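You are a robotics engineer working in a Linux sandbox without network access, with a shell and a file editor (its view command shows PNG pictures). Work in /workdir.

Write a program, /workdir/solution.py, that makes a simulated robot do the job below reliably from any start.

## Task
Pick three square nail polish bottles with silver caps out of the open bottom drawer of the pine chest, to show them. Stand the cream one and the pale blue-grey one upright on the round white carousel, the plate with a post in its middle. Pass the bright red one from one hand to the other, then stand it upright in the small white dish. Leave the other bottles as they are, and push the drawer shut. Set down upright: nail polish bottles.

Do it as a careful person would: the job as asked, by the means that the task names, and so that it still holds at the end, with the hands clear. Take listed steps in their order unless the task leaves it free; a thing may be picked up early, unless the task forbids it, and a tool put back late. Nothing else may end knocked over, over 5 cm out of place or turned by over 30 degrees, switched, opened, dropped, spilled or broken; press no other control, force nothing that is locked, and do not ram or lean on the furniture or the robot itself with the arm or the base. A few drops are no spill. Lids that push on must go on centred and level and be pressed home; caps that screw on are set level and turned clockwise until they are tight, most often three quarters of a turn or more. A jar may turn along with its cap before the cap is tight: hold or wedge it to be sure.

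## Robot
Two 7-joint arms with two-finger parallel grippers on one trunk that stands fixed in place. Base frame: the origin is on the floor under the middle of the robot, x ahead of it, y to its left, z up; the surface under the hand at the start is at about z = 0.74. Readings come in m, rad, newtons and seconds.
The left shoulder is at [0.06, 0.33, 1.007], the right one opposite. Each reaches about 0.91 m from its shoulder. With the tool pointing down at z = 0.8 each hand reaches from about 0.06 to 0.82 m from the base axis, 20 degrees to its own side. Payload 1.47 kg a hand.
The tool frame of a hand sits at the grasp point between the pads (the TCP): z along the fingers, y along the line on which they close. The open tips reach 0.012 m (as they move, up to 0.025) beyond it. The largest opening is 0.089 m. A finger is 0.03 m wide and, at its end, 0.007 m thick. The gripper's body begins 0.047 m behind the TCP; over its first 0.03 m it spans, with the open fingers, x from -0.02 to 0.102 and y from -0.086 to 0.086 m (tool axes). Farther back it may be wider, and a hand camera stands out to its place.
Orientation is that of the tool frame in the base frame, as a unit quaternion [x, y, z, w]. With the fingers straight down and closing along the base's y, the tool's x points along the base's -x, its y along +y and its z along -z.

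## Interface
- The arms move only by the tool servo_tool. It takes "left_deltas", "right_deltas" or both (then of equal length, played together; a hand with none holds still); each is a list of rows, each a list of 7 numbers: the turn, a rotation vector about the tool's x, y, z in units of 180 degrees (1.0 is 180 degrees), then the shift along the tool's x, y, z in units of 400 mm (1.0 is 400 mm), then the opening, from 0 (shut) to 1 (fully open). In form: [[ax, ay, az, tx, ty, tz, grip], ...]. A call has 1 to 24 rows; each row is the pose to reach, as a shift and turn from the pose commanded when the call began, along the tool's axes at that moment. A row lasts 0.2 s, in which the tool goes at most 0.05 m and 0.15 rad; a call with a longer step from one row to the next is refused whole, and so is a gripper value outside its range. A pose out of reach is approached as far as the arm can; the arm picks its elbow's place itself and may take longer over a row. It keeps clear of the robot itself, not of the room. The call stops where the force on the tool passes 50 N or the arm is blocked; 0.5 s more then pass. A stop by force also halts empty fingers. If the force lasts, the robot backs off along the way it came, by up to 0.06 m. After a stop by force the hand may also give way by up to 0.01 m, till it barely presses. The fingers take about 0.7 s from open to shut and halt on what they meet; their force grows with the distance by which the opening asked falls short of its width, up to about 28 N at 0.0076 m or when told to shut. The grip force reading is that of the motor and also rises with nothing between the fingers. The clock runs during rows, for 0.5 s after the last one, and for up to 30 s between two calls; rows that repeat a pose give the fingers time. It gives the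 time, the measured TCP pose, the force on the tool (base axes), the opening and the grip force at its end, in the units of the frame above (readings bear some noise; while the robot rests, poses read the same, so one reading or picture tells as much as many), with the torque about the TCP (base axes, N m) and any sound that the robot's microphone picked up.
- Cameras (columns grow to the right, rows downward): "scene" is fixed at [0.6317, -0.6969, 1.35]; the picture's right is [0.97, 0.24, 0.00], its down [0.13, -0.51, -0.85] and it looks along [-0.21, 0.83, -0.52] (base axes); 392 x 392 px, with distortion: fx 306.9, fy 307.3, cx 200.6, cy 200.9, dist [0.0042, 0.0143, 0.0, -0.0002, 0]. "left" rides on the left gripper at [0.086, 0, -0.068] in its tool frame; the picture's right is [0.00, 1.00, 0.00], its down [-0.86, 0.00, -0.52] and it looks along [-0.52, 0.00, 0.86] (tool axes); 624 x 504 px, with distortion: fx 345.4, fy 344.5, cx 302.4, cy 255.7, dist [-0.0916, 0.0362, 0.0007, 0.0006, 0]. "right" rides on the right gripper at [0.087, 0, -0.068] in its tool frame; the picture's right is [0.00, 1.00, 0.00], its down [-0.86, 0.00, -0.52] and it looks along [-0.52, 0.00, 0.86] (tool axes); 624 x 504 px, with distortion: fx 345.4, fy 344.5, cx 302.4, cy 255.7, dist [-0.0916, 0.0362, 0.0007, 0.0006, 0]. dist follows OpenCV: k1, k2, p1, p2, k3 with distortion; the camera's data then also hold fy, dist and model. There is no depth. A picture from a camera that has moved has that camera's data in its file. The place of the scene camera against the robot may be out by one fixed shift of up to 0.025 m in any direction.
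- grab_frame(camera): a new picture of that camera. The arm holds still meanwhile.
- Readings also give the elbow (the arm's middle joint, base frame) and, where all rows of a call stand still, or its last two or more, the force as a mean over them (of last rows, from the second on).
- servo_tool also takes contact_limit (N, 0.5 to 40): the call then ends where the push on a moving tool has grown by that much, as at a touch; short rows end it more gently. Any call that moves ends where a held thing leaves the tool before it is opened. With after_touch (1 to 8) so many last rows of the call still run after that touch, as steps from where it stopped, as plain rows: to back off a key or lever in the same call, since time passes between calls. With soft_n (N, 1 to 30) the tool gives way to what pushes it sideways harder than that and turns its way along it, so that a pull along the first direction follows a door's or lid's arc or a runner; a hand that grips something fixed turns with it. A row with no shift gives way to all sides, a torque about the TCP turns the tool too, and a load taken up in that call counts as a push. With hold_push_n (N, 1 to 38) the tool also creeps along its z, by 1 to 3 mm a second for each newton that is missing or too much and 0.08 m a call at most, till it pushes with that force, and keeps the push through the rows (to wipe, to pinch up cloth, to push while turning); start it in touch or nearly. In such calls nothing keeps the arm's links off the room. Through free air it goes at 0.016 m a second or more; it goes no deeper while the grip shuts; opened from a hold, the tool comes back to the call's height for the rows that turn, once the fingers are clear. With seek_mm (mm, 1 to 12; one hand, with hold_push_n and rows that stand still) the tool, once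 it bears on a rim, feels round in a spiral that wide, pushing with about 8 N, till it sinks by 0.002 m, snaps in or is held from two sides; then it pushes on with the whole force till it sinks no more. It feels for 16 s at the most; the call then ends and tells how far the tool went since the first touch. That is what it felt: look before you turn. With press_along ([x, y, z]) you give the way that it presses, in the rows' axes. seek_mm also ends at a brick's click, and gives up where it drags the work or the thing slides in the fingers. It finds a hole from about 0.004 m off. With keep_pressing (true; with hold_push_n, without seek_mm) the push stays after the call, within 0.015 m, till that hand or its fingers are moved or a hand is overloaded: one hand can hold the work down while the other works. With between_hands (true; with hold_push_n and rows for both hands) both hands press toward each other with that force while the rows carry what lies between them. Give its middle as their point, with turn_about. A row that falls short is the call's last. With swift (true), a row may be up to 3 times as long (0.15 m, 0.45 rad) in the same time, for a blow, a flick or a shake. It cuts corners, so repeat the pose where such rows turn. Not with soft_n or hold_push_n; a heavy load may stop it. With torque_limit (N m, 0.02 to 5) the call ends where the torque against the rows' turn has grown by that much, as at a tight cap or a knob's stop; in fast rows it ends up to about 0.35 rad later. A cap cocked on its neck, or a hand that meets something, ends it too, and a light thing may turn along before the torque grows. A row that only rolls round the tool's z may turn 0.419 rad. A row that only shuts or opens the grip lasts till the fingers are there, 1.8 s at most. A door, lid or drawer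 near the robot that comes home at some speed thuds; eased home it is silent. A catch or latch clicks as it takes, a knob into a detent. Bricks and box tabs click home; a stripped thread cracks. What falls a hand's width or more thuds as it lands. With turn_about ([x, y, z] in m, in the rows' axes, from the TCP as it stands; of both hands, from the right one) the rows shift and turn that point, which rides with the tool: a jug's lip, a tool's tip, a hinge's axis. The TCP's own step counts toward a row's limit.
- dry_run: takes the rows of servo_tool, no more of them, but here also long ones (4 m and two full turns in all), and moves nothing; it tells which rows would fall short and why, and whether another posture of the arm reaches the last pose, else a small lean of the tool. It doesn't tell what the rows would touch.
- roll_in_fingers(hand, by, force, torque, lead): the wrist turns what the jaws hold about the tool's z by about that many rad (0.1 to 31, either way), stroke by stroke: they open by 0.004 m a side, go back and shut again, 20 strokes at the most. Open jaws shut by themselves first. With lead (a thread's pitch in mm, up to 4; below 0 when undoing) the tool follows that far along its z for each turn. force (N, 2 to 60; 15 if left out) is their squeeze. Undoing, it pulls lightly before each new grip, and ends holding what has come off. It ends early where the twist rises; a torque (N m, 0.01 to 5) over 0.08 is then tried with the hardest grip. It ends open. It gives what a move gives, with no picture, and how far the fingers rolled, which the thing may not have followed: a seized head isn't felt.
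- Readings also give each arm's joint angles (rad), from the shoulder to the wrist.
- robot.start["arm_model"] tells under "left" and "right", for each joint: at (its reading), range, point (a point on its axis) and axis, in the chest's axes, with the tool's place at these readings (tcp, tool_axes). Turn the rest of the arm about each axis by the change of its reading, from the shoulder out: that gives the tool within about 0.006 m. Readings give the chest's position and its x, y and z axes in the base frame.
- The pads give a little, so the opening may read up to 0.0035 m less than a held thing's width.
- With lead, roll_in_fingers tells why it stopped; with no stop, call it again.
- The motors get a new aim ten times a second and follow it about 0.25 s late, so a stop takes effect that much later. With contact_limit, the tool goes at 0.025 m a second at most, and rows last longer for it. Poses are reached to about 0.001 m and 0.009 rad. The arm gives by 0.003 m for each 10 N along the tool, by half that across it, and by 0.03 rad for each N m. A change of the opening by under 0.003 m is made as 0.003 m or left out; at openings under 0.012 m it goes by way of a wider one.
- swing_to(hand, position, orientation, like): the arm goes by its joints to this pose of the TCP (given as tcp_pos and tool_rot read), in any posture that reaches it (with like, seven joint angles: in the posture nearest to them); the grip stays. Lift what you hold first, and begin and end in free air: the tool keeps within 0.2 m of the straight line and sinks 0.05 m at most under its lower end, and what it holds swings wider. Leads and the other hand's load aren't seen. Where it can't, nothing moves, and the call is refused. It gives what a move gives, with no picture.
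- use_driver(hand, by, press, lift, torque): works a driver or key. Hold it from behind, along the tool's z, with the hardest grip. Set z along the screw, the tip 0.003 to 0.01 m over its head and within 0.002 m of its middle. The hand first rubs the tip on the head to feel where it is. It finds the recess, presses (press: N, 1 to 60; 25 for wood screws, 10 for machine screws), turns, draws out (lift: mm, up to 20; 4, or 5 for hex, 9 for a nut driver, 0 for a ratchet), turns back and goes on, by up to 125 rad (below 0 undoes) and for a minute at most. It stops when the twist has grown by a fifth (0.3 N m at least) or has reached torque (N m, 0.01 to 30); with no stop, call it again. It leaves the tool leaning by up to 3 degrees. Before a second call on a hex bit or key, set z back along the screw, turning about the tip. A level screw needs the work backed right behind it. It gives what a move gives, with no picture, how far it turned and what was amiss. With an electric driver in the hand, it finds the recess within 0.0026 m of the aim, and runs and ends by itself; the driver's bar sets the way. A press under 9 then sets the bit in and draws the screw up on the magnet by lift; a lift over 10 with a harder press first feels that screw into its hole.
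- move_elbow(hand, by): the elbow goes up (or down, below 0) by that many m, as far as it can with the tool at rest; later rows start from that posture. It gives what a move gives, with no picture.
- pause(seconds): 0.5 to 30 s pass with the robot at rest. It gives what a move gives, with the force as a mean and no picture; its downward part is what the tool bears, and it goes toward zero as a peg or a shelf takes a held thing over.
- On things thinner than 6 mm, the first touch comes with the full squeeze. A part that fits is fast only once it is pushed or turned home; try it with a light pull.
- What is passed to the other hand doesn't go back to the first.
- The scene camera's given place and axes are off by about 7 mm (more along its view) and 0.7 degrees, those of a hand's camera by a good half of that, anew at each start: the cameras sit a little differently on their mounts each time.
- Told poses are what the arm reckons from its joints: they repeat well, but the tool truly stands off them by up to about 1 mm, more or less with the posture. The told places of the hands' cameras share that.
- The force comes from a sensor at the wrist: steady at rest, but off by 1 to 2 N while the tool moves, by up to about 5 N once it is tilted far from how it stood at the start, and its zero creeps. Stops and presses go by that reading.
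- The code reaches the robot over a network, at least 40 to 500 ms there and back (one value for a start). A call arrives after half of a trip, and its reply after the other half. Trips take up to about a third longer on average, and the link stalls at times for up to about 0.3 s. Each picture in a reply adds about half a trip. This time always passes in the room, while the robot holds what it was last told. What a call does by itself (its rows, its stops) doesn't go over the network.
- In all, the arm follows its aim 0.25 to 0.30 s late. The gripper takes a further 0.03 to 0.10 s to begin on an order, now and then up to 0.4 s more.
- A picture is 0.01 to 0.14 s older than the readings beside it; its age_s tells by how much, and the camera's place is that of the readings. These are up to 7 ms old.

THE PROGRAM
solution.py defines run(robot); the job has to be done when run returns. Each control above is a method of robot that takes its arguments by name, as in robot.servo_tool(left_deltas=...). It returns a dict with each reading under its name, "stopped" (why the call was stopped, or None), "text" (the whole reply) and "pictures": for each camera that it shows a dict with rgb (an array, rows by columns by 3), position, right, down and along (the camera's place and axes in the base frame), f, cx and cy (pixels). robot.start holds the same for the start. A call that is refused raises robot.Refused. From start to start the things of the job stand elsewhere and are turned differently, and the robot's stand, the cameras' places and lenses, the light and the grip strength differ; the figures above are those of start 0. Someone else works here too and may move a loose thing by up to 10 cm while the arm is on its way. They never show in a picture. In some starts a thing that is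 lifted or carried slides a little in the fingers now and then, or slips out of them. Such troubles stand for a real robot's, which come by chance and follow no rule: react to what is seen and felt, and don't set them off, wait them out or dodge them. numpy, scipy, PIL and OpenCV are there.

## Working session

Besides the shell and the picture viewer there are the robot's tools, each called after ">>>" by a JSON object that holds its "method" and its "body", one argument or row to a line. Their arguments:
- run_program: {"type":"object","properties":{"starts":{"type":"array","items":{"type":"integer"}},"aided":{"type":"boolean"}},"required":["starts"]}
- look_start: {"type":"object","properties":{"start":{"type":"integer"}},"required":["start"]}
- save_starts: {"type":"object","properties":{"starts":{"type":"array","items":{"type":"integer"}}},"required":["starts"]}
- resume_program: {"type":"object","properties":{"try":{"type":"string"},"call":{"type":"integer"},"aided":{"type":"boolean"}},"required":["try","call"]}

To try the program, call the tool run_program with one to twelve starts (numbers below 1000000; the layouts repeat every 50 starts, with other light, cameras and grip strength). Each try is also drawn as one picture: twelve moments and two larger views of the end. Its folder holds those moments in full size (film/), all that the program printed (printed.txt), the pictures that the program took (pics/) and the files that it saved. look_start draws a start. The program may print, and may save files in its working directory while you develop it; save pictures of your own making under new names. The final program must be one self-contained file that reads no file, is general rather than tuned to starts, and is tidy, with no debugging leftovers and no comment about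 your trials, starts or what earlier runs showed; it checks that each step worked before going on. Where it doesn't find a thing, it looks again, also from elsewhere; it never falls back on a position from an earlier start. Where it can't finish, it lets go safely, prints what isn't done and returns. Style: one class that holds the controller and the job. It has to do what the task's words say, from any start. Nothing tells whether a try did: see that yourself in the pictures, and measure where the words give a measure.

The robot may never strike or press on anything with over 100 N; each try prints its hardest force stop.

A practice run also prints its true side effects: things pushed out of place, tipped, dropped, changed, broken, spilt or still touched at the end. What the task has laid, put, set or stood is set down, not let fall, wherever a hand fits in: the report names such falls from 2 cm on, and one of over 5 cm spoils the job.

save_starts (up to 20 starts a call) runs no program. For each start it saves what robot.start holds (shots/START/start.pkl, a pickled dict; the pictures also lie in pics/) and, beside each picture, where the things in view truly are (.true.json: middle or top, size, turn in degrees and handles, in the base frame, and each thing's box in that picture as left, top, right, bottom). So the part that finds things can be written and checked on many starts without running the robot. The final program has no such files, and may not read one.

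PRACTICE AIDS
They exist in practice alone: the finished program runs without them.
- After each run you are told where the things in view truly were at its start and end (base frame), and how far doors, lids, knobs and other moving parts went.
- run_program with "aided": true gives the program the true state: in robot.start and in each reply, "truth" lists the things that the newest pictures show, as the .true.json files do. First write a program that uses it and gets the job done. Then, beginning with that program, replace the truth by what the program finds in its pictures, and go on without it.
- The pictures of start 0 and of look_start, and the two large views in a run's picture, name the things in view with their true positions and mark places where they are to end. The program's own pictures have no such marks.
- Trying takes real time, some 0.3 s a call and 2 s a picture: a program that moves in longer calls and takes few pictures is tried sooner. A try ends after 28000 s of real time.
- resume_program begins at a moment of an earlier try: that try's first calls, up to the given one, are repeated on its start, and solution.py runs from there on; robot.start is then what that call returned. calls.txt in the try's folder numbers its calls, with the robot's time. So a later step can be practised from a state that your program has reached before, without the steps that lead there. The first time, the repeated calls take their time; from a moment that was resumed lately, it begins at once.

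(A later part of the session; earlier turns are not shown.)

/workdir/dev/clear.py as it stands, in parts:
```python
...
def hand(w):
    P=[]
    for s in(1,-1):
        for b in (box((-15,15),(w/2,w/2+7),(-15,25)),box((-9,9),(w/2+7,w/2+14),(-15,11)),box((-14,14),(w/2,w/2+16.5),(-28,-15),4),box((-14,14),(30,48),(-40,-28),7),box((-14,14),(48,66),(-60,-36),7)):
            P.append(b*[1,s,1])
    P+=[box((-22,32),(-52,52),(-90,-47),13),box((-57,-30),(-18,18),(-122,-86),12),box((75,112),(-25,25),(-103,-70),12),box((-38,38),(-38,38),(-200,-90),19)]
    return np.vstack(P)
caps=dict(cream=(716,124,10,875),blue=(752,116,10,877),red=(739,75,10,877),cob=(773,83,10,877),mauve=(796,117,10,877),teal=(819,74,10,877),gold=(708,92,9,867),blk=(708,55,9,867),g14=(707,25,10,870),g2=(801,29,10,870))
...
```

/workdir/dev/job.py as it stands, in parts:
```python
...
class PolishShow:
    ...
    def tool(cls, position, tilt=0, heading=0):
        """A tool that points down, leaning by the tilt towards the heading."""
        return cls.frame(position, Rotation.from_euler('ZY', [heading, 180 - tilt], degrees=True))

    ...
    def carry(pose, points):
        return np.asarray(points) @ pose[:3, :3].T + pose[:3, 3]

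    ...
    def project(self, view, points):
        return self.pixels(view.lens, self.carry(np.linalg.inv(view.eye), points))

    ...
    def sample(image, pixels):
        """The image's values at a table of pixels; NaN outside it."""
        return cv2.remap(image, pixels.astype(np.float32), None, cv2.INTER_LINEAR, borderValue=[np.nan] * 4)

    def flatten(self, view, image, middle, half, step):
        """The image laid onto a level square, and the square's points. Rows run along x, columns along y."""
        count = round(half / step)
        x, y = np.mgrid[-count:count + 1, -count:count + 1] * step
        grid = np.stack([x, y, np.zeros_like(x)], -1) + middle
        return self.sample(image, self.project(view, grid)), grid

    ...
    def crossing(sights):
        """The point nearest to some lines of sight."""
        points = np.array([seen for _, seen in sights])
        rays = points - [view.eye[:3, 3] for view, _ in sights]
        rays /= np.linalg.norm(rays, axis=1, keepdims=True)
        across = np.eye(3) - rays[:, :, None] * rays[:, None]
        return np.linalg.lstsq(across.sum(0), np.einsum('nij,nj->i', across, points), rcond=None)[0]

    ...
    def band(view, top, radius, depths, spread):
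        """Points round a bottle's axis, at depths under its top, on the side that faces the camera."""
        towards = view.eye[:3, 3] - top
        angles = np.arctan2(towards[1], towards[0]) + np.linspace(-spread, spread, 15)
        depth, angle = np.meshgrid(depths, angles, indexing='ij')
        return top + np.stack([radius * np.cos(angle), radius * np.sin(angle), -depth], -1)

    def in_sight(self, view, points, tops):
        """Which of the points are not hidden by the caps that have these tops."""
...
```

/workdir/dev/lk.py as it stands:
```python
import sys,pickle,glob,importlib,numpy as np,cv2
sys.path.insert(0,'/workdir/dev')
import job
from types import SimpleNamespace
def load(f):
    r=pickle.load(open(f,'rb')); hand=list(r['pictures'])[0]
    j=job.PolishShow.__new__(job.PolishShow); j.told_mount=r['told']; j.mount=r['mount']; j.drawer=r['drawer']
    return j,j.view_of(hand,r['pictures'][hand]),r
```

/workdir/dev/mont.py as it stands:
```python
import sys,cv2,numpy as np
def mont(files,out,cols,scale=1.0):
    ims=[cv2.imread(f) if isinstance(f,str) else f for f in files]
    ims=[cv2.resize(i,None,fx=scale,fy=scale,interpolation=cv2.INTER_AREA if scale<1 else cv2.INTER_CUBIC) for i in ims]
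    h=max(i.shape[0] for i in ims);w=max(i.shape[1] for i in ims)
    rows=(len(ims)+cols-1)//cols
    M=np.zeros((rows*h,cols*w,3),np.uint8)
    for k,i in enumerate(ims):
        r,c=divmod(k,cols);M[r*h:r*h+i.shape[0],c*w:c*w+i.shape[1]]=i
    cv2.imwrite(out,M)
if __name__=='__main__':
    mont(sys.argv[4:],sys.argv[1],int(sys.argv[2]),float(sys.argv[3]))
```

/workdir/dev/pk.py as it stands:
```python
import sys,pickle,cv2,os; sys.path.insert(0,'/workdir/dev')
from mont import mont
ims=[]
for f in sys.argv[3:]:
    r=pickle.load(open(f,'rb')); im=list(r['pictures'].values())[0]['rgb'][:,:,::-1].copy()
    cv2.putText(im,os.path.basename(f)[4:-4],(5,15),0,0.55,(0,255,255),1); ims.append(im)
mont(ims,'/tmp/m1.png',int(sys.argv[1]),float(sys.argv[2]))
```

```bash
cd /workdir; python3 dev/tl.py runs/011_* ; for d in runs/011_*; do echo "$d $(grep -h "ring" $d/log.txt | grep -v bring| awk '{printf "%s ", $3}') thud $(grep -c thud $d/log.txt) $(grep -h 'likeness' $d/log.txt | awk '{printf "%.2f ", $2}') $(grep -c 'reach_round.*TOUCH' $d/log.txt)"; done; grep -B3 -A3 "left the tool" runs/011_start108/log.txt runs/011_start52/log.txt | cut -c18-200
```

```text
runs/011_start108
    40.9 C world [717. 125. 827.] tilt 0 was left [19.8 -0.7 51.5]
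    40.9 B world [752. 116. 828.] tilt 0 was left [-13.3  -8.7  65.8]
    40.9 R world [739.  75. 828.] tilt 0 was left [ -1.5 -49.7  60.3]
    163.2 R left [26.6 -0.2 64.3] tilt 1 was left [20.2 -0.4 52.5]
runs/011_start111
runs/011_start117
runs/011_start17
    122.2 R left [22.4  0.5 60. ] tilt 0 was left [19.7  0.1 54.7]
runs/011_start50
runs/011_start51
runs/011_start52
    74.5 B world [745. 116. 828.] tilt 0 was left [20.4 -1.4 52.6]
    74.5 R world [739.  75. 828.] tilt 0 was left [ 32.1 -42.4  47. ]
runs/011_start53
runs/011_start58
runs/011_start61
runs/011_start67
runs/011_start8
runs/011_start108 [(0.91, [(0.84, [(0.57, [(0.68,  thud 0 0.82 0.72 0.79 0.68 0.67 0.12 0.54 0.38 0.08 0.39  0
runs/011_start111 [(0.75, [(0.74, [(0.45, [(0.61,  thud 0 0.80 0.77 0.74 0.64 0.40 0.06 0.42  0
runs/011_start117 [(0.88, [(0.79, [(0.6, [(0.69,  thud 0 0.87 0.80 0.71 0.66 0.44 0.06 0.43  0
runs/011_start17 [(0.94, [(0.93, [(0.54, [(0.68,  thud 0 0.86 0.78 0.74 0.65 0.42 0.40  0
runs/011_start50 [(0.78, [(0.81, [(0.43, [(0.62,  thud 0 0.85 0.81 0.75 0.66 0.35 0.07 0.40  0
runs/011_start51 [(0.86, [(0.84, [(0.5, [(0.65,  thud 0 0.82 0.81 0.70 0.11 0.05 0.63 0.43 0.06 0.45  0
runs/011_start52 [(0.8, [(0.72, [(0.48, [(0.66,  thud 0 0.85 0.77 0.70 0.66 0.68 0.63 0.43 0.38  0
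runs/011_start53 [(0.97, [(0.8, [(0.55, [(0.67,  thud 0 0.75 0.07 0.16 0.64 0.64 0.05 0.14 0.11 0.47 0.42 0.41  0
runs/011_start58 [(0.89, [(0.64, [(0.53, [(0.59,  thud 0 0.82 0.73 0.71 0.08 0.62 0.05 0.45 0.38  0
runs/011_start61 [(0.77, [(0.83, [(0.44, [(0.59,  thud 0 0.90 0.79 0.77 0.67 0.38 0.48  0
runs/011_start67 [(0.5, [(0.5, [(0.55, [(0.63,  thud 1 0.77 0.09 0.64 0.68 0.58 0.40 0.38  0
runs/011_start8 [(0.85, [(0.77, [(0.49, [(0.68,  thud 1 0.90 0.09 0.78 0.63 0.19 0.10 0.69 0.40 0.07 0.41  0
/log.txt-     spot_label [0.7189, 0.1247, 0.8724]
/log.txt- 38.0 reach_round/pick l [0.7124, 0.1247, 0.8827] F [0.7, -1.1, 1.9] w 0.0247  q [0.4, 0.6, -0.1, 1.7, -0.1, 0.5, -2.7] 
/log.txt- 39.2 jaws/pick l [0.7121, 0.1247, 0.882] F [-0.2, -0.6, 0.6] w 0.018  q [0.4, 0.6, -0.1, 1.7, -0.2, 0.5, -2.7] 
/log.txt: 40.9 pick/show_on_carousel l [0.7123, 0.1244, 0.915] F [-0.1, -0.8, 0.7] w 0.0 stopped in row 6 (left hand): the held thing left the tool; the commanded pose is now the  q [
/log.txt- 42.7 rise/find_bottle l [0.7122, 0.1241, 0.9597] F [0.1, -0.8, 0.2] w 0.0  q [0.4, 0.5, -0.1, 1.6, -0.1, 0.7, -2.7] 
/log.txt- 46.0 find_bottle/show_on_carousel l [0.6158, 0.0003, 1.0017] F [0.0, -0.3, 0.2] w 0.0  q [0.6, 0.5, -0.0, 1.4, -0.1, 1.1, -2.5] 
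/log.txt-  look 10 find_bottle

log.txt-     spot_label [0.7541, 0.1181, 0.875]
log.txt- 71.1 reach_round/pick l [0.7482, 0.1173, 0.8843] F [-0.3, 0.0, 0.1] w 0.0259  q [0.3, 0.7, -0.0, 1.5, -0.2, 0.6, -2.6] 
log.txt- 72.1 jaws/pick l [0.7482, 0.1173, 0.8843] F [-0.4, -0.1, 0.3] w 0.0184  q [0.3, 0.7, -0.0, 1.5, -0.2, 0.6, -2.6] 
log.txt: 74.5 pick/show_on_carousel l [0.7479, 0.1171, 0.9502] F [-0.4, 0.2, 0.1] w 0.0 stopped in row 10 (left hand): the held thing left the tool; the commanded pose is now the q [0
log.txt- 75.4 rise/find_bottle l [0.7478, 0.1172, 0.9597] F [-0.4, 0.3, 0.0] w 0.0  q [0.3, 0.6, 0.0, 1.4, -0.2, 0.8, -2.7] 
log.txt- 77.9 find_bottle/show_on_carousel l [0.6155, 0.0021, 1.0022] F [-0.4, 0.2, 0.3] w 0.0  q [0.5, 0.5, 0.1, 1.4, -0.2, 1.1, -2.5] 
log.txt-  look 18 find_bottle
```

```bash
cd /workdir; python3 dev/tl.py runs/011_start108 | tail -8;  awk '$1>150 && $1<200' runs/011_start108/log.txt | grep -v "^  " | cut -c1-130; cat dev/clear.py | head -60;  python3 dev/pk.py 4 0.62 runs/011_start108/look*hand_over* runs/011_start108/look*bring_right* runs/011_start108/look*show_in_dish* runs/011_start17/look*hand_over* runs/011_start17/look*bring_right* runs/011_start17/look*show_in_dish*
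```

```text
    112.8 B left [21.1  0.1 52.4] tilt 0 was world [752. 116. 828.]
    112.8 R left [ 32.8 -41.9  46.8] tilt 0 was world [739.  75. 828.]
    117.1 R world [739.  75. 828.] tilt 0 was left [ 32.8 -41.9  46.8]
    131.9 B world [377. 152. 785.] tilt 0 was left [21.1  0.1 52.4]
    159.0 R left [20.2 -0.4 52.5] tilt 0 was world [739.  75. 828.]
    163.2 R left [26.6 -0.2 64.3] tilt 1 was left [20.2 -0.4 52.5]
    183.3 R right [-7.8 -0.2 20.7] tilt 1 was left [26.6 -0.2 64.3]
    203.5 R world [ 305. -362.  774.] tilt 0 was right [-7.8 -0.2 20.7]
150.8 pick/show_in_dish l [0.7343, 0.0739, 0.9649] F [0.0, -0.8, 0.6] w 0.0259  q [0.4, 0.6, 0.1, 1.4, -0.3, 0.8, -2.6] 
152.6 pick/show_in_dish l [0.7345, 0.0735, 0.9401] F [0.0, -0.6, 0.5] w 0.0259  q [0.4, 0.6, 0.1, 1.4, -0.3, 0.7, -2.6] 
154.2 reach_round/pick l [0.735, 0.0753, 0.9199] F [-0.2, -0.6, 0.4] w 0.0259  q [0.3, 0.6, 0.1, 1.4, -0.3, 0.7, -2.5] 
157.8 reach_round/pick l [0.7351, 0.0755, 0.8837] F [-0.2, -0.9, 0.8] w 0.0259  q [0.4, 0.7, 0.1, 1.5, -0.3, 0.6, -2.5] 
159.0 jaws/pick l [0.7351, 0.0754, 0.8841] F [0.1, -0.7, 1.1] w 0.0185  q [0.4, 0.7, 0.1, 1.5, -0.3, 0.6, -2.5] 
163.2 pick/show_in_dish l [0.735, 0.0752, 0.9685] F [-0.1, -0.7, 0.2] w 0.0187  q [0.3, 0.6, 0.1, 1.4, -0.3, 0.8, -2.6] 
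165.5 pick/show_in_dish l [0.6844, 0.0759, 1.0339] F [-0.2, -0.6, 0.0] w 0.0187  q [0.3, 0.4, 0.1, 1.5, -0.3, 0.9, -2.6] 
169.1 hand_over/show_in_dish l [0.3658, -0.065, 1.033] F [0.0, -0.7, -0.1] w 0.0187  q [0.5, -0.2, 0.4, 2.2, 0.1, 0.7, -3.0] 
171.3 hand_over/show_in_dish l [0.3256, -0.0655, 0.9425] F [-0.3, -0.9, 0.0] w 0.0187  q [0.6, -0.2, 0.4, 2.5, -0.0, 0.4, -2.9] 
175.2 hand_over/show_in_dish r [0.3778, -0.1166, 0.9322] F [0.5, -0.1, -0.5] w 0.06  q [0.4, 0.2, -0.3, 2.1, 0.8, 1.6, -2.5] 
180.1 hand_over/show_in_dish r [0.3369, -0.0763, 0.8923] F [0.5, 0.1, -0.6] w 0.06  q [0.5, 0.1, -0.2, 2.3, 0.8, 1.4, -2.5] 
182.1 jaws/hand_over r [0.3369, -0.0767, 0.8923] F [0.1, 0.0, -0.4] w 0.0329  q [0.5, 0.1, -0.2, 2.3, 0.8, 1.4, -2.5] 
183.3 jaws/hand_over l [0.326, -0.0655, 0.9429] F [-0.1, -1.1, 0.8] w 0.0403  q [0.6, -0.2, 0.4, 2.5, -0.0, 0.4, -2.9] 
185.6 hand_over/show_in_dish l [0.3056, -0.0449, 1.0068] F [-0.2, -1.0, 0.6] w 0.0403  q [0.6, -0.4, 0.4, 2.5, 0.1, 0.6, -3.0] 
189.0 park/hand_over l [0.3408, 0.2509, 1.0694] F [-0.4, -0.2, 0.6] w 0.0403  q [0.3, -0.7, 0.0, 2.4, -0.0, 1.4, -2.7] 
190.0 jaws/hand_over r [0.337, -0.0767, 0.8922] F [0.5, 0.2, -0.7] w 0.0329  q [0.5, 0.1, -0.2, 2.3, 0.8, 1.4, -2.5] 
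194.3 bring/show_in_dish r [0.2958, -0.3714, 0.8924] F [0.3, 1.1, 0.0] w 0.0329  q [-0.4, -0.8, -0.6, 3.1, 0.6, 1.0, -2.1] 
196.6 bring/show_in_dish r [0.2963, -0.372, 0.8103] F [-0.1, 0.9, 0.4] w 0.0329  q [-0.0, -0.3, -0.9, 3.0, 0.9, 0.8, -2.6] 
199.7 touch_down/show_in_dish r [0.2971, -0.3712, 0.7929] F [-0.2, 0.5, 0.5] w 0.0329 TOUCH q [0.1, -0.2, -1.0, 3.0, 1.1, 0.9, -2.
import numpy as np,sys
sys.path.insert(0,'/workdir/dev')
from base import tool
def box(x,y,z,n=3):
    g=np.meshgrid(*[np.linspace(a,b,max(2,int(abs(b-a)/n)+1)) for a,b in (x,y,z)]); return np.stack([a.ravel() for a in g],1)
def hand(w):
    P=[]
    for s in(1,-1):
        for b in (box((-15,15),(w/2,w/2+7),(-15,25)),box((-9,9),(w/2+7,w/2+14),(-15,11)),box((-14,14),(w/2,w/2+16.5),(-28,-15),4),box((-14,14),(30,48),(-40,-28),7),box((-14,14),(48,66),(-60,-36),7)):
            P.append(b*[1,s,1])
    P+=[box((-22,32),(-52,52),(-90,-47),13),box((-57,-30),(-18,18),(-122,-86),12),box((75,112),(-25,25),(-103,-70),12),box((-38,38),(-38,38),(-200,-90),19)]
    return np.vstack(P)
caps=dict(cream=(716,124,10,875),blue=(752,116,10,877),red=(739,75,10,877),cob=(773,83,10,877),mauve=(796,117,10,877),teal=(819,74,10,877),gold=(708,92,9,867),blk=(708,55,9,867),g14=(707,25,10,870),g2=(801,29,10,870))
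def clear(name,gone,tilt,head,w,e,dx=0,dy=0):
    R=tool(tilt,head); c=caps[name]; top=np.array([c[0],c[1],c[3]])
    P=R.apply(hand(w)-[0,0,25-e])+top+tool(0,head).apply([dx,dy,0])
    out={}
    for k,(x,y,r,z) in caps.items():
        if k==name or k in gone: continue
        a=np.hypot(P[:,0]-x,P[:,1]-y)-r; b=P[:,2]-z
        out[k]=np.where((a>0)&(b>0),np.hypot(a,b),np.maximum(a,b)).min()
    a=np.abs(P[:,1]-155.5)-5.5; b=P[:,2]-893
    out['wall']=np.where((a>0)&(b>0),np.hypot(a,b),np.maximum(a,b)).min()
    a=780-P[:,0]; b=925-P[:,2]
    out['chest']=np.where((a>0)&(b>0),np.hypot(a,b),np.maximum(a,b)).min()
    out['knob']=(np.linalg.norm(P-[765,2,1020],axis=1)-20).min()
    k=min(out,key=out.get); return out[k],k
if __name__=='__main__':
  for name,gone in(('cream',()),('blue',('cream',)),('red',('cream','blue'))):
    print(name)
    for head in(-30,-15,0,15,30,45,60,75,90):
        s='%4d'%head
        for tilt in(10,20,30,40):
            b=max((clear(name,gone,tilt,head,26,15,dx)+(dx,) for dx in(-4,0,4)),key=lambda t:t[0])
            s+='   t%d %5.1f %-5s %2d'%((tilt,)+b)
        print(s)
```

View /tmp/m1.png

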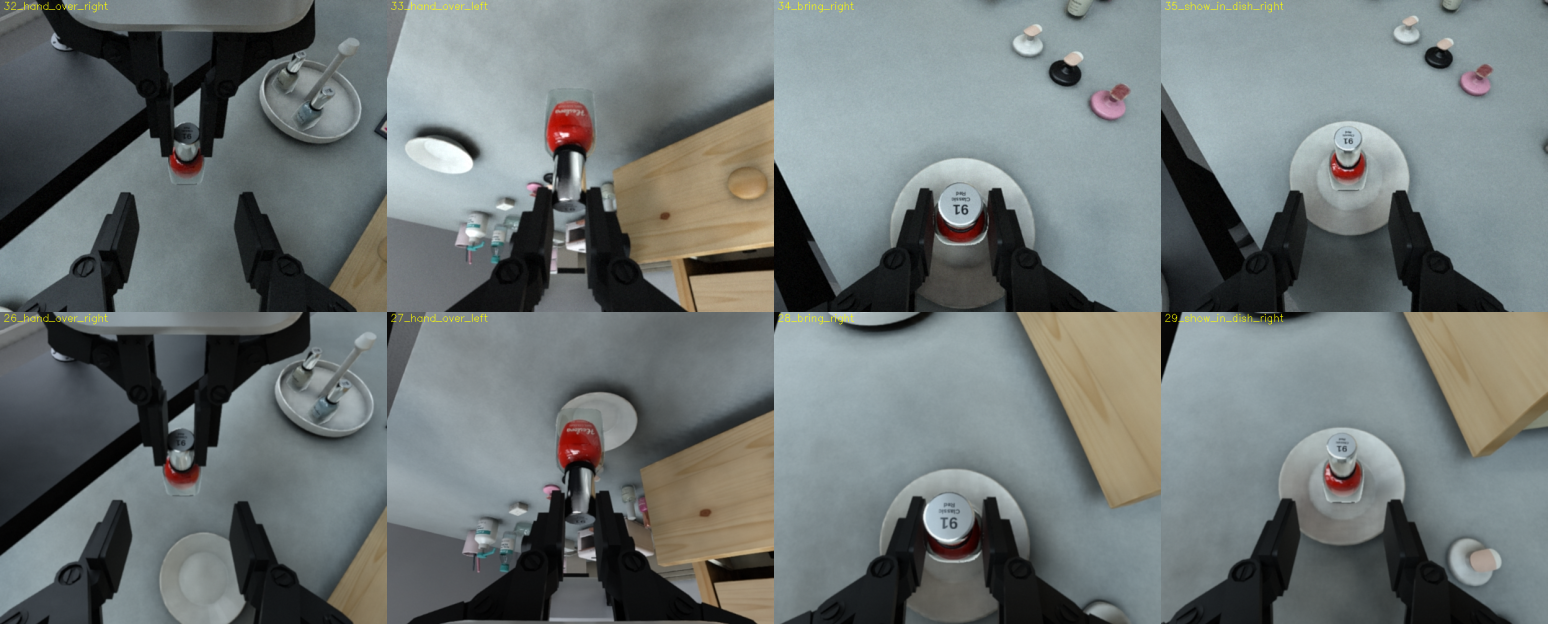

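```bash
cd /workdir; python3 dev/tl.py runs/008_start11 runs/008_start17 runs/009_start11 runs/008_start8 2>&1 | tail -14; cat > dev/t4.py <<'E'
from lk import *
# project finger profile candidates on a close picture of nearly shut fingers
f=sorted(glob.glob('../runs/010_start1/look*hand_over_right*'))[0]
j,v,r=load(f)
im=v.rgb[:,:,::-1].astype(np.uint8)
f2=sorted(glob.glob('../runs/010_start1/look*reach_round*'))[0]
j2,v2,r2=load(f2)
a=cv2.resize(np.clip((im[0:330,170:450]/255.)**0.5*255,0,255).astype(np.uint8),None,fx=2.6,fy=2.6,interpolation=cv2.INTER_CUBIC)
im2=v2.rgb[:,:,::-1]
b=cv2.resize(np.clip((im2[174:504,140:480]/255.)**0.5*255,0,255).astype(np.uint8),None,fx=2.6,fy=2.6,interpolation=cv2.INTER_CUBIC)
cv2.imwrite('/tmp/m1.png',np.hstack([a,b]))
E
cd dev; python3 t4.py
```

```text
    138.9 C world [953. 171. 827.] tilt 0 was world [833. 171. 827.]
    142.6 C world [973. 171. 827.] tilt 0 was world [953. 171. 827.]
runs/008_start17
    57.8 B world [743. 167. 828.] tilt 0 was left [20.   1.  53.5]
    57.8 R world [739. 125. 828.] tilt 0 was left [ 31.5 -40.   47.7]
    86.2 B left [22.4  0.1 52.8] tilt 0 was left [19.  41.7 55.1]
    138.4 R world [857. 167. 828.] tilt 0 was world [743. 167. 828.]
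    143.5 R world [977. 167. 828.] tilt 0 was world [857. 167. 828.]
    147.1 R world [996. 167. 828.] tilt 0 was world [977. 167. 828.]
runs/009_start11
    74.4 B world [751. 167. 828.] tilt 0 was left [19.4 -0.2 54.1]
    74.4 R world [739. 125. 828.] tilt 0 was left [ 31.3 -41.1  48.3]
runs/008_start8
    119.6 R right [3.6 0.5 7.2] tilt 1 was right [ 4.7  1.2 11.1]
```

View /tmp/m1.png

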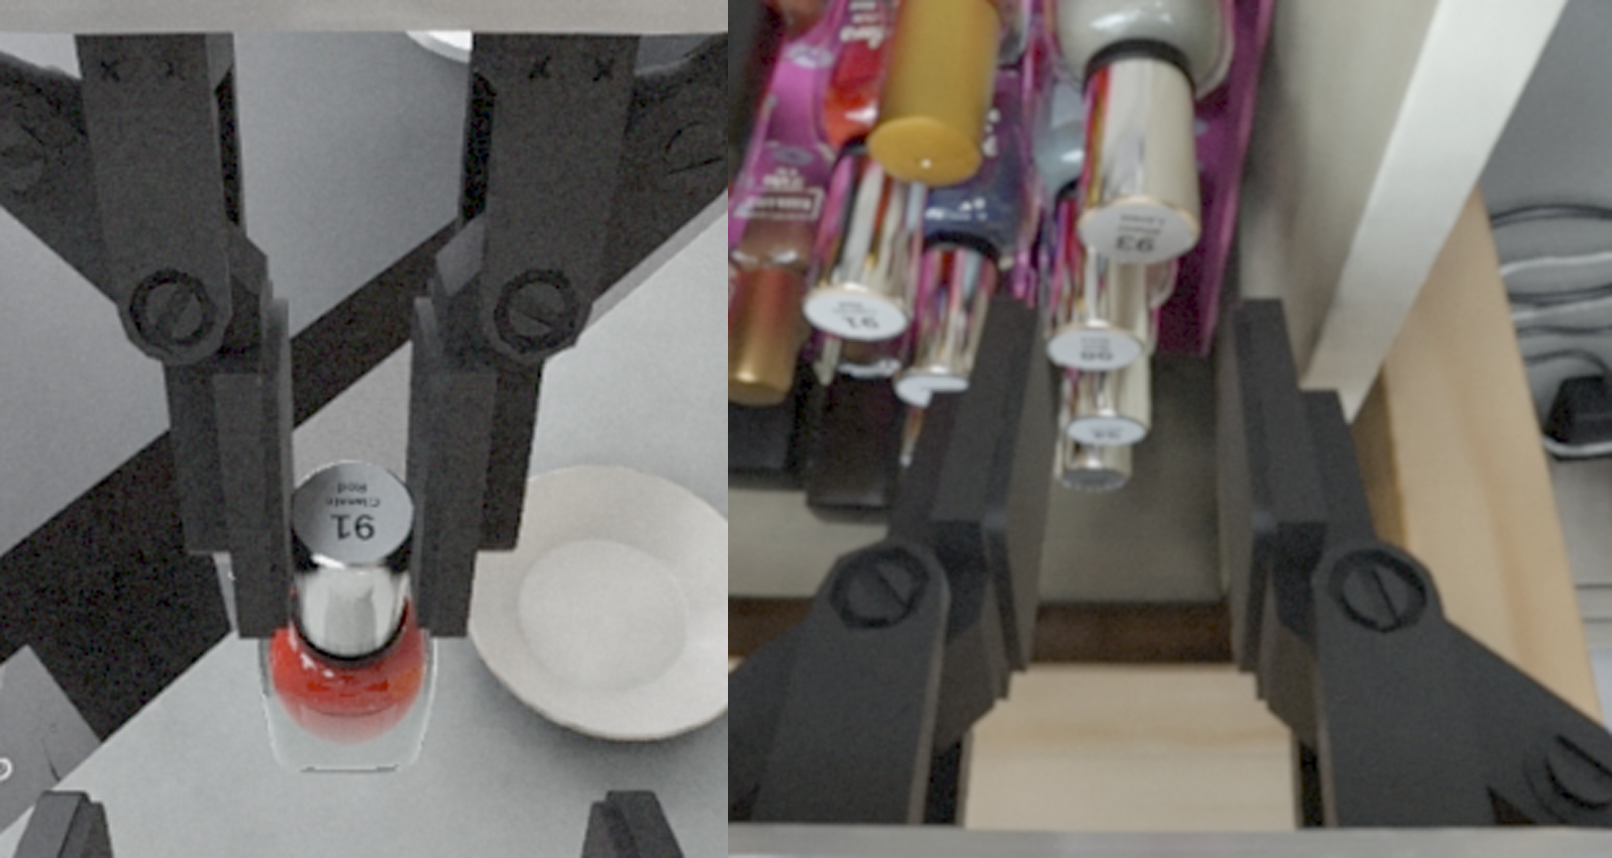

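```bash
cd /workdir/dev; cat > t5.py <<'E'
from clear import *
import pickle
T=pickle.load(open('../runs/010_start2/start.pkl','rb'))['truth']
for t in T:
    if t['name']=='brush cap' and t['centre'][0]>0.66 and t['centre'][1]>0: print(t['centre'],t['size'],t['foot_top_z'])
def cl(name,gone,tilt,w,e,dx,up,dy=0):
    R=tool(tilt,0); c=caps[name]; top=np.array([c[0],c[1],c[3]])
    P=R.apply(hand(w)-[0,0,25-e])+top+[dx,dy,up]; out={}
    for k,(x,y,r,z) in caps.items():
        if k==name or k in gone: continue
        a=np.hypot(P[:,0]-x,P[:,1]-y)-r; b=P[:,2]-z
        out[k]=np.where((a>0)&(b>0),np.hypot(a,b),np.maximum(a,b)).min()
    Q=R.apply(hand(w)[hand(w)[:,2]<-15.5]-[0,0,25-e])+top+[dx,dy,up]
    a=np.abs(Q[:,1]-156.8)-5.5; b=Q[:,2]-888
    out['boss-wall']=np.where((a>0)&(b>0),np.hypot(a,b),np.maximum(a,b)).min()
    a=779-P[:,0]; b=925-P[:,2]
    out['chest']=np.where((a>0)&(b>0),np.hypot(a,b),np.maximum(a,b)).min()
    return ' '.join('%s %.1f'%(k,v) for k,v in sorted(out.items(),key=lambda t:t[1])[:4])
for name,gone,w,dy in(('cream',(),24.8,-0.8),('blue',('cream',),26,0),('red',('cream','blue'),26,0)):
    for e,dx,up in ((14,-2,0),(17,-2,0),(22,-4,0),(22,-4,4.5),(20,-3,0),(20,-3,3)):
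        print(name,e,dx,up,'|',cl(name,gone,25,w,e,dx,up,dy))
E
python3 t5.py
```

```text
cream 14 -2 0 | gold 2.8 boss-wall 8.6 blue 9.2 red 17.6
cream 17 -2 0 | gold 1.5 boss-wall 5.9 blue 8.0 red 16.8
cream 22 -4 0 | gold -3.1 boss-wall 1.3 blue 7.9 red 16.7
cream 22 -4 4.5 | gold 1.4 boss-wall 5.8 blue 7.9 red 16.7
cream 20 -3 0 | gold -1.2 boss-wall 3.1 blue 7.7 red 16.6
cream 20 -3 3 | gold 1.8 boss-wall 6.1 blue 7.7 red 16.6
blue 14 -2 0 | cob 3.5 red 4.1 boss-wall 12.1 chest 18.3
blue 17 -2 0 | cob 3.2 red 4.1 boss-wall 9.8 chest 17.1
blue 22 -4 0 | cob 3.2 red 4.0 boss-wall 6.7 chest 17.0
blue 22 -4 4.5 | cob 3.2 red 4.1 boss-wall 9.7 chest 17.0
blue 20 -3 0 | cob 3.1 red 4.0 boss-wall 7.7 chest 16.8
blue 20 -3 3 | cob 3.1 red 4.1 boss-wall 10.0 chest 16.8
red 14 -2 0 | cob 7.2 blk 7.4 gold 7.4 g14 21.7
red 17 -2 0 | cob 6.0 blk 7.4 gold 7.4 g14 21.7
red 22 -4 0 | blk 5.6 gold 5.6 cob 5.9 g14 20.5
red 22 -4 4.5 | cob 5.9 blk 7.5 gold 7.5 g14 21.7
red 20 -3 0 | cob 5.8 blk 6.5 gold 6.5 g14 21.1
red 20 -3 3 | cob 5.8 blk 7.8 gold 7.8 g14 21.9
```

```bash
cd /workdir/dev; cat > t6.py <<'E'
from lk import *
import os,re
np.set_printoptions(precision=2,suppress=True,linewidth=220)
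KN=dict(cream=(716,124),blue=(752,116),red=(739,75),cob=(773,83),mauve=(796,117),teal=(819,74))
def sets(d):
    fs=sorted(glob.glob(d+'/look*.pkl')); cur=[]
    for f in fs:
        if 'find_bottle' in f: cur.append(f)
        else:
            if cur and '_pick_' in f: yield cur[-4:],f
            cur=[]
def shades(j,view,top,others):
    white = np.percentile(j.flatten(view, view.rgb, top, 0.005, 0.001)[0], 75, axis=(0, 1))
    b=j.band(view, top, 0.0112, np.linspace(0.038, 0.042, 5), 0.9)
    sh=np.log((j.sample(view.rgb, j.project(view, b)) + 2) / (white + 2))
    r,g,bl=sh.transpose(2,0,1); return np.stack([r-g,bl-g,g],-1),j.in_sight(view,b,others),white
if __name__=='__main__':
  out=[]
  for d in sorted(glob.glob('../runs/01*')):
    c=[t for t in pickle.load(open(d+'/start.pkl','rb'))['truth'] if t['name']=='bottom drawer'][0]['centre']; off=np.array(c[:2])*1000-[693,2]
    for fs,hov in sets(d):
        L=[load(f) for f in fs]; j=L[0][0]; views=[l[1] for l in L]; hv=load(hov)[1]
        middle = np.r_[j.carry(j.drawer, [0.15, 0, 0])[:2], j.DRAWER_FLOOR + j.BOTTLE]
        labels=j.labels(views,middle,0.15); tops=[j.crossing(s) for s in labels]
        names=[]
        for t in tops:
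            k=min(KN,key=lambda k:np.linalg.norm(t[:2]*1000-off-KN[k])); names.append(k if np.linalg.norm(t[:2]*1000-off-KN[k])<12 else 'x%d,%d'%tuple(t[:2]*1000-off))
        out.append(dict(d=d,fs=fs,hov=hov,tops=tops,names=names,n=[len(s) for s in labels],data=[[shades(j,v,t,[o for o in tops if o is not t]) for v in views+[hv]] for t in tops]))
  pickle.dump(out,open('/tmp/shades.pkl','wb'))
  from collections import Counter
  print(Counter((n if n[0]!='x' else 'x',k) for o in out for n,k in zip(o['names'],o['n'])))
E
time python3 t6.py
```

```text
Counter({('x', 2): 475, ('red', 3): 74, ('cob', 3): 73, ('teal', 2): 73, ('x', 3): 65, ('blue', 4): 50, ('mauve', 3): 46, ('cream', 4): 24, ('mauve', 4): 15, ('mauve', 2): 13, ('x', 4): 3, ('blue', 2): 1, ('cob', 4): 1, ('cream', 3): 1})
real	1m14.049s
user	1m11.790s
sys	0m2.505s
```

```bash
cd /workdir/dev; cat > t7.py <<'E'
from lk import *
np.set_printoptions(precision=2,suppress=True,linewidth=220)
out=pickle.load(open('/tmp/shades.pkl','rb'))
def vote(data,mean,spread,sl):
    v=[np.mean(c*np.exp(-0.5*(((s-mean)/spread)**2).sum(-1))) for s,c,w in data[sl] if w.min()>45 and not np.isnan(s).any()]
    return max(v,default=0)
S=job.PolishShow.SHADES
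if __name__=='__main__':
  seen=set()
  for o in out:
    if 'red' in o['names'] and 'blue' not in o['names']:
        data=o['data'][o['names'].index('red')]
        print(o['d'][8:],'%.2f %.2f'%(vote(data,*S['red'],slice(0,4)),vote(data,*S['red'],slice(4,5))),*[np.median(s[c],axis=0) if c.any() else '-' for s,c,w in data[2:]],data[4][2].round())
E
python3 t7.py
```

```text
010_start0 0.43 0.48 [ 1.55 -0.27 -2.04] [ 0.6  -1.23 -1.03] [ 1.61 -0.37 -2.17] [165. 171. 172.]
010_start10 0.45 0.45 [ 1.64 -0.35 -2.05] [ 0.52 -1.32 -0.96] [ 1.77 -0.35 -2.15] [149. 164. 172.]
010_start14 0.43 0.19 [ 1.61 -0.34 -2.05] [ 0.58 -1.06 -1.69] [ 2.32 -0.57 -2.72] [161. 173. 182.]
010_start18 0.49 0.43 [ 1.39 -0.2  -1.8 ] [ 0.51 -1.24 -0.93] [ 1.41 -0.3  -1.83] [152. 158. 158.]
010_start19 0.40 0.42 [ 1.51 -0.28 -1.96] [ 0.51 -1.11 -0.94] [ 1.58 -0.38 -2.  ] [172. 169. 162.]
010_start2 0.37 0.34 [ 1.67 -0.34 -2.15] [ 0.86 -1.05 -1.35] [ 1.82 -0.39 -2.25] [153. 162. 164.]
010_start3 0.43 0.34 [ 1.5  -0.26 -1.96] [ 0.57 -1.27 -1.22] [ 1.7  -0.45 -2.1 ] [154. 164. 169.]
010_start4 0.44 0.34 [ 1.62 -0.3  -2.11] [ 0.72 -0.94 -1.27] [ 1.88 -0.37 -2.38] [144. 152. 154.]
010_start5 0.47 0.46 [ 1.55 -0.25 -1.98] [ 0.51 -1.19 -0.97] [ 1.56 -0.35 -2.05] [181. 182. 184.]
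010_start6 0.39 0.44 [ 1.56 -0.28 -2.03] [ 0.49 -1.23 -0.91] [ 1.53 -0.33 -1.96] [159. 164. 161.]
010_start7 0.39 0.43 [ 1.42 -0.16 -1.84] [ 0.51 -1.11 -0.95] [ 1.68 -0.36 -2.06] [162. 172. 174.]
011_start108 0.38 0.41 [ 1.21 -0.11 -1.68] [ 0.47 -1.11 -0.83] [ 1.26 -0.18 -1.71] [188. 201. 207.]
011_start111 0.40 0.44 [ 1.6  -0.31 -2.08] [ 0.51 -1.33 -0.88] [ 1.63 -0.33 -2.03] [145. 155. 160.]
011_start117 0.44 0.41 [ 1.54 -0.27 -1.95] [ 0.64 -1.03 -1.01] [ 1.53 -0.33 -1.94] [159. 173. 181.]
011_start17 0.42 0.39 [ 1.42 -0.17 -1.93] [ 0.48 -1.   -0.89] [ 1.64 -0.32 -2.01] [154. 163. 169.]
011_start50 0.35 0.39 [ 1.52 -0.31 -1.94] [ 0.51 -1.21 -1.02] [ 1.63 -0.36 -2.05] [174. 188. 193.]
011_start51 0.43 0.43 [ 1.56 -0.31 -1.95] [ 0.47 -1.14 -0.87] [ 1.67 -0.38 -1.98] [188. 194. 194.]
011_start52 0.43 0.41 [ 1.61 -0.3  -2.04] [ 0.54 -1.08 -0.99] [ 1.69 -0.35 -2.05] [143. 151. 152.]
011_start53 0.42 0.39 [ 1.72 -0.28 -2.19] [ 0.53 -1.05 -0.92] [ 1.65 -0.35 -2.06] [135. 145. 146.]
011_start58 0.45 0.39 [ 1.64 -0.26 -1.99] [ 0.57 -1.03 -1.07] [ 1.71 -0.4  -2.24] [147. 153. 156.]
011_start61 0.38 0.48 [ 1.55 -0.33 -2.06] [ 0.5  -1.25 -0.98] [ 1.58 -0.36 -2.07] [153. 156. 156.]
011_start67 0.40 0.44 [ 1.6  -0.16 -2.06] [ 0.52 -1.48 -0.94] [ 1.67 -0.31 -2.26] [132. 144. 149.]
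011_start8 0.40 0.41 [ 1.48 -0.28 -1.91] [ 0.51 -1.12 -0.96] [ 1.62 -0.33 -2.  ] [177. 185. 185.]
```

```bash
cd /workdir/dev; cat > t8.py <<'E'
from t7 import *
def feat(s):
    rg,bg,g=s.transpose(2,0,1); r=g+rg; b=g+bg
    return np.stack([np.tanh(rg),(np.exp(b)-np.exp(g))/np.exp(np.maximum(r,g)),np.maximum(r,g)],-1)
from collections import defaultdict
M=defaultdict(list)
for o in out:
    for n,k,data in zip(o['names'],o['n'],o['data']):
        if n in('cream','blue','red','cob','mauve','teal'):
            for i,(s,c,w) in enumerate(data):
                if w.min()>45 and not np.isnan(s).any() and c.mean()>0.7: M[n,i].append(np.median(feat(s)[c],axis=0))
for k in sorted(M):
    a=np.array(M[k]); print(k,len(a),a.mean(0),a.std(0),a.min(0),a.max(0))
N={'cream':([0,-0.085,-0.25],[0.07,0.06,0.3]),'blue':([-0.11,0.05,-0.48],[0.08,0.06,0.3]),'red':([0.92,-0.05,-0.45],[0.12,0.1,0.35])}
V=defaultdict(list)
for o in out:
    for n,k,data in zip(o['names'],o['n'],o['data']):
        d2=[(feat(s),c,w) for s,c,w in data]
        for col in N: V[col,n if n[0]!='x' else 'x'].append((vote(d2,*N[col],slice(0,4)),vote(d2,*N[col],slice(4,5)),o['d'][8:]+n))
for k in sorted(V):
    a=np.array([v[:2] for v in V[k]]); print(k,len(a),'min',a.min(0),'p5',np.percentile(a,5,axis=0),'max',a.max(0),V[k][a[:,0].argmax()][2],V[k][a[:,0].argmin()][2] if k[0]==k[1] else '')
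E
python3 t8.py
```

```text
('blue', 0) 51 [ 0.1  -0.1  -0.58] [0.09 0.1  0.12] [-0.03 -0.57 -0.77] [ 0.47  0.02 -0.32]
('blue', 1) 28 [-0.09  0.03 -0.39] [0.06 0.01 0.08] [-0.13 -0.01 -0.63] [ 0.2   0.04 -0.08]
('blue', 2) 51 [-0.12  0.04 -0.32] [0.05 0.09 0.14] [-0.17 -0.62 -0.57] [ 0.24  0.08 -0.04]
('blue', 3) 25 [-0.12  0.03 -0.43] [0.01 0.01 0.04] [-0.15  0.02 -0.51] [-0.1   0.05 -0.33]
('blue', 4) 26 [-0.11  0.   -0.37] [0.05 0.13 0.11] [-0.16 -0.64 -0.61] [0.15 0.06 0.04]
('cob', 3) 41 [-0.09  0.56 -1.62] [0.03 0.11 0.13] [-0.17  0.35 -1.86] [-0.04  0.81 -1.29]
('cob', 4) 49 [-0.11  0.64 -1.74] [0.1  0.29 0.24] [-0.64  0.4  -2.79] [-0.02  2.27 -1.42]
('cream', 0) 25 [-0.   -0.07 -0.29] [0.01 0.01 0.05] [-0.02 -0.09 -0.39] [ 0.03 -0.06 -0.14]
('cream', 1) 25 [ 0.01 -0.08 -0.26] [0.01 0.01 0.03] [-0.01 -0.09 -0.33] [ 0.02 -0.06 -0.2 ]
('cream', 2) 25 [-0.   -0.07 -0.05] [0.01 0.01 0.06] [-0.01 -0.11 -0.14] [ 0.02 -0.06  0.12]
('cream', 3) 25 [ 0.01 -0.09 -0.27] [0.   0.   0.03] [ 0.   -0.11 -0.33] [ 0.03 -0.09 -0.21]
('cream', 4) 25 [ 0.01 -0.09 -0.21] [0.01 0.01 0.05] [-0.01 -0.1  -0.34] [ 0.03 -0.08 -0.1 ]
('mauve', 0) 51 [ 0.39 -0.04 -0.51] [0.06 0.01 0.25] [ 0.27 -0.05 -0.83] [ 0.49 -0.01 -0.14]
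('mauve', 1) 20 [ 0.44 -0.04 -0.14] [0.03 0.   0.15] [ 0.35 -0.05 -0.26] [ 0.48 -0.03  0.46]
('mauve', 2) 21 [ 0.47 -0.05 -0.2 ] [0.02 0.   0.05] [ 0.42 -0.05 -0.28] [ 0.52 -0.04 -0.05]
('mauve', 3) 17 [ 0.47 -0.05  0.11] [0.03 0.01 0.33] [ 0.38 -0.06 -0.17] [ 0.51 -0.03  0.84]
('mauve', 4) 21 [ 0.48 -0.05 -0.24] [0.03 0.01 0.08] [ 0.41 -0.06 -0.43] [ 0.56 -0.03 -0.07]
('red', 0) 73 [ 0.55 -0.07 -0.66] [0.08 0.01 0.1 ] [ 0.36 -0.09 -0.92] [ 0.71 -0.03 -0.44]
('red', 1) 7 [ 0.86 -0.04 -0.08] [0.02 0.   0.25] [ 0.82 -0.04 -0.39] [ 0.88 -0.03  0.28]
('red', 2) 73 [ 0.91 -0.04 -0.44] [0.03 0.01 0.06] [ 0.81 -0.06 -0.56] [ 0.98 -0.02 -0.27]
('red', 3) 74 [ 0.49 -0.4  -0.43] [0.06 0.05 0.08] [ 0.44 -0.47 -0.8 ] [ 0.74 -0.13 -0.32]
('red', 4) 73 [ 0.62 -0.33 -0.46] [0.21 0.19 0.12] [ 0.45 -0.47 -1.22] [ 0.98 -0.04 -0.33]
('teal', 0) 73 [-0.22  0.21 -0.36] [0.03 0.02 0.1 ] [-0.33  0.15 -0.57] [-0.15  0.27 -0.2 ]
('blue', 'blue') 51 min [0. 0.] p5 [0.5  0.09] max [0.81 0.79] 010_start3blue 010_start1blue
('blue', 'cob') 74 min [0. 0.] p5 [0. 0.] max [0.03 0.04] 010_start18cob 
('blue', 'cream') 25 min [0.02 0.01] p5 [0.03 0.01] max [0.06 0.03] 011_start67cream 
('blue', 'mauve') 74 min [0. 0.] p5 [0. 0.] max [0. 0.] 011_start53mauve 
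('blue', 'red') 74 min [0. 0.] p5 [0. 0.] max [0. 0.] 011_start108red 
('blue', 'teal') 73 min [0. 0.] p5 [0.01 0.  ] max [0.06 0.01] 010_start6teal 
('blue', 'x') 543 min [0. 0.] p5 [0. 0.] max [0.21 0.26] 011_start58x604,123 
('cream', 'blue') 51 min [0. 0.] p5 [0.03 0.  ] max [0.14 0.09] 010_start18blue 
('cream', 'cob') 74 min [0. 0.] p5 [0. 0.] max [0. 0.] 010_start18cob 
('cream', 'cream') 25 min [0.76 0.65] p5 [0.79 0.71] max [0.91 0.85] 011_start61cream 011_start53cream
('cream', 'mauve') 74 min [0. 0.] p5 [0. 0.] max [0.02 0.  ] 011_start53mauve 
('cream', 'red') 74 min [0. 0.] p5 [0. 0.] max [0. 0.] 011_start108red 
('cream', 'teal') 73 min [0. 0.] p5 [0. 0.] max [0. 0.] 010_start0teal 
('cream', 'x') 543 min [0. 0.] p5 [0. 0.] max [0.2  0.03] 010_start6x573,59 
('red', 'blue') 51 min [0. 0.] p5 [0. 0.] max [0.06 0.  ] 010_start1blue 
('red', 'cob') 74 min [0. 0.] p5 [0. 0.] max [0. 0.] 010_start14cob 
('red', 'cream') 25 min [0. 0.] p5 [0. 0.] max [0. 0.] 010_start6cream 
('red', 'mauve') 74 min [0. 0.] p5 [0. 0.] max [0.01 0.01] 010_start10mauve 
('red', 'red') 74 min [0.3  0.12] p5 [0.51 0.15] max [0.71 0.78] 010_start18red 010_start1red
('red', 'teal') 73 min [0. 0.] p5 [0. 0.] max [0. 0.] 010_start0teal 
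('red', 'x') 543 min [0. 0.] p5 [0. 0.] max [0.03 0.06] 010_start7x740,102 
```

```bash
cd /workdir/dev; cat > t9.py <<'E'
from lk import *
np.set_printoptions(precision=2,suppress=True,linewidth=220)
def collar(j,view,tops,up=0.023):
    cap, collar, shoulder = (j.sample(view.grey, j.project(view, j.band(view, tops[0], j.CAP, [depth], 0.7) + (tops-tops[0])[:,None])) for depth in (up, 0.028, 0.034))
    a=np.nan_to_num(np.percentile(np.minimum(cap, shoulder) - collar, 30, axis=1)); b=np.nan_to_num(np.percentile((cap+shoulder)/2 - collar, 30, axis=1)); c=np.nan_to_num(np.percentile(shoulder - collar, 30, axis=1))
    return [(round(float((tops[x.argmax()]-tops[0])[2]*1000+25-25),0)+4,round(float(x.max()),2)) for x in (a,b,c)]
for f in sorted(glob.glob('../runs/01*/look*hand_over_left*')):
    j,v,r=load(f); fr=glob.glob(f.rsplit('/',1)[0]+'/look*hand_over_right*')[0]; j2,v2,_=load(fr)
    t=[t for t in r['truth'] if t['name']=='nail polish bottle' and t['centre'][2]>0.85][0]
    top=np.array([0.33,-0.07,0.86+0.074]); tops=top+np.outer(np.arange(0.004,-0.026,-0.001),[0,0,1])
    print(f[8:20],'true',np.round((np.r_[t['centre'][:2],t['foot_top_z'][0]+0.0755]-top)*1000),collar(j,v,tops),collar(j2,v2,tops))
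E
python3 t9.py
```

```text
010_start0/l true [0. 1. 3.] [(-1.0, 0.58), (-3.0, 1.13), (-3.0, 1.25)] [(4.0, 0.78), (4.0, 1.16), (4.0, 0.79)]
010_start1/l true [ 2. -1. -2.] [(-3.0, 0.61), (-5.0, 1.19), (-5.0, 1.24)] [(-6.0, 0.79), (-5.0, 1.26), (-5.0, 0.88)]
010_start10/ true [ 0. -1. -1.] [(-6.0, 0.62), (-7.0, 1.11), (-6.0, 1.03)] [(-4.0, 0.76), (-4.0, 1.17), (-4.0, 0.82)]
010_start14/ true [-1.  1. -0.] [(-4.0, 0.66), (-5.0, 1.29), (-5.0, 1.1)] [(4.0, 0.47), (4.0, 0.9), (4.0, 0.53)]
010_start18/ true [ 0.  1. -0.] [(-4.0, 0.64), (-5.0, 1.15), (-5.0, 1.16)] [(0.0, 0.49), (1.0, 0.84), (1.0, 0.64)]
010_start19/ true [ 1.  0. -1.] [(-4.0, 0.64), (-4.0, 1.2), (-5.0, 1.14)] [(-4.0, 0.56), (-5.0, 1.1), (-4.0, 0.7)]
010_start2/l true [0. 2. 1.] [(-6.0, 0.59), (-6.0, 1.16), (-6.0, 1.09)] [(2.0, 0.56), (2.0, 1.15), (1.0, 0.66)]
010_start3/l true [-2.  3.  1.] [(-6.0, 0.64), (-6.0, 1.14), (-6.0, 1.07)] [(-5.0, -0.04), (-5.0, 0.12), (-14.0, 0.32)]
010_start4/l true [-1.  0. -0.] [(-3.0, 0.64), (-4.0, 0.99), (-5.0, 1.1)] [(1.0, 0.62), (1.0, 1.19), (1.0, 0.62)]
010_start5/l true [-1.  1.  1.] [(-5.0, 0.61), (-6.0, 1.15), (-6.0, 1.16)] [(4.0, 0.72), (4.0, 1.28), (4.0, 0.8)]
010_start6/l true [ 1.  0. -0.] [(-3.0, 0.73), (-4.0, 1.22), (-4.0, 1.23)] [(-1.0, 0.37), (0.0, 0.73), (0.0, 0.44)]
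010_start7/l true [-1.  0.  2.] [(-2.0, 0.67), (-3.0, 1.3), (-3.0, 1.23)] [(3.0, 0.78), (3.0, 1.39), (3.0, 0.78)]
011_start108 true [ -2.   2. -11.] [(-16.0, 0.72), (-16.0, 1.11), (-17.0, 1.18)] [(-2.0, 0.65), (-2.0, 1.08), (-2.0, 0.65)]
011_start111 true [0. 1. 2.] [(-4.0, 0.65), (-4.0, 1.26), (-4.0, 1.13)] [(4.0, 0.39), (4.0, 0.71), (4.0, 0.43)]
011_start117 true [-1.  2.  2.] [(-3.0, 0.58), (-4.0, 1.11), (-4.0, 1.16)] [(4.0, 0.39), (4.0, 0.4), (4.0, 0.47)]
011_start17/ true [ 0. -1. -4.] [(-7.0, 0.57), (-8.0, 1.06), (-8.0, 1.19)] [(-7.0, 0.37), (-7.0, 0.87), (-7.0, 0.37)]
011_start50/ true [ 0. -1.  1.] [(-2.0, 0.69), (-3.0, 1.36), (-2.0, 1.0)] [(-2.0, 0.75), (-2.0, 1.28), (-2.0, 0.75)]
011_start51/ true [0. 0. 3.] [(-1.0, 0.7), (-2.0, 1.27), (-2.0, 1.11)] [(4.0, 0.76), (4.0, 1.36), (4.0, 0.79)]
011_start52/ true [0. 0. 3.] [(-1.0, 0.73), (-2.0, 1.23), (-2.0, 1.13)] [(1.0, 0.78), (1.0, 1.48), (1.0, 0.78)]
011_start53/ true [-1.  2. -0.] [(-3.0, 0.61), (-5.0, 1.12), (-5.0, 1.14)] [(3.0, 0.7), (3.0, 1.29), (3.0, 0.75)]
011_start58/ true [-2.  3.  2.] [(-4.0, 0.69), (-6.0, 1.22), (-6.0, 1.24)] [(-5.0, -0.09), (-12.0, 0.1), (-12.0, 0.31)]
011_start61/ true [0. 1. 2.] [(-2.0, 0.7), (-3.0, 1.39), (-3.0, 1.22)] [(4.0, 0.72), (4.0, 1.22), (4.0, 0.72)]
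011_start67/ true [-2.  1.  2.] [(-4.0, 0.61), (-5.0, 1.18), (-5.0, 1.16)] [(3.0, 0.53), (4.0, 1.02), (3.0, 0.53)]
011_start8/l true [0. 0. 1.] [(-4.0, 0.66), (-5.0, 1.37), (-5.0, 1.21)] [(2.0, 0.64), (3.0, 1.13), (2.0, 0.64)]
```

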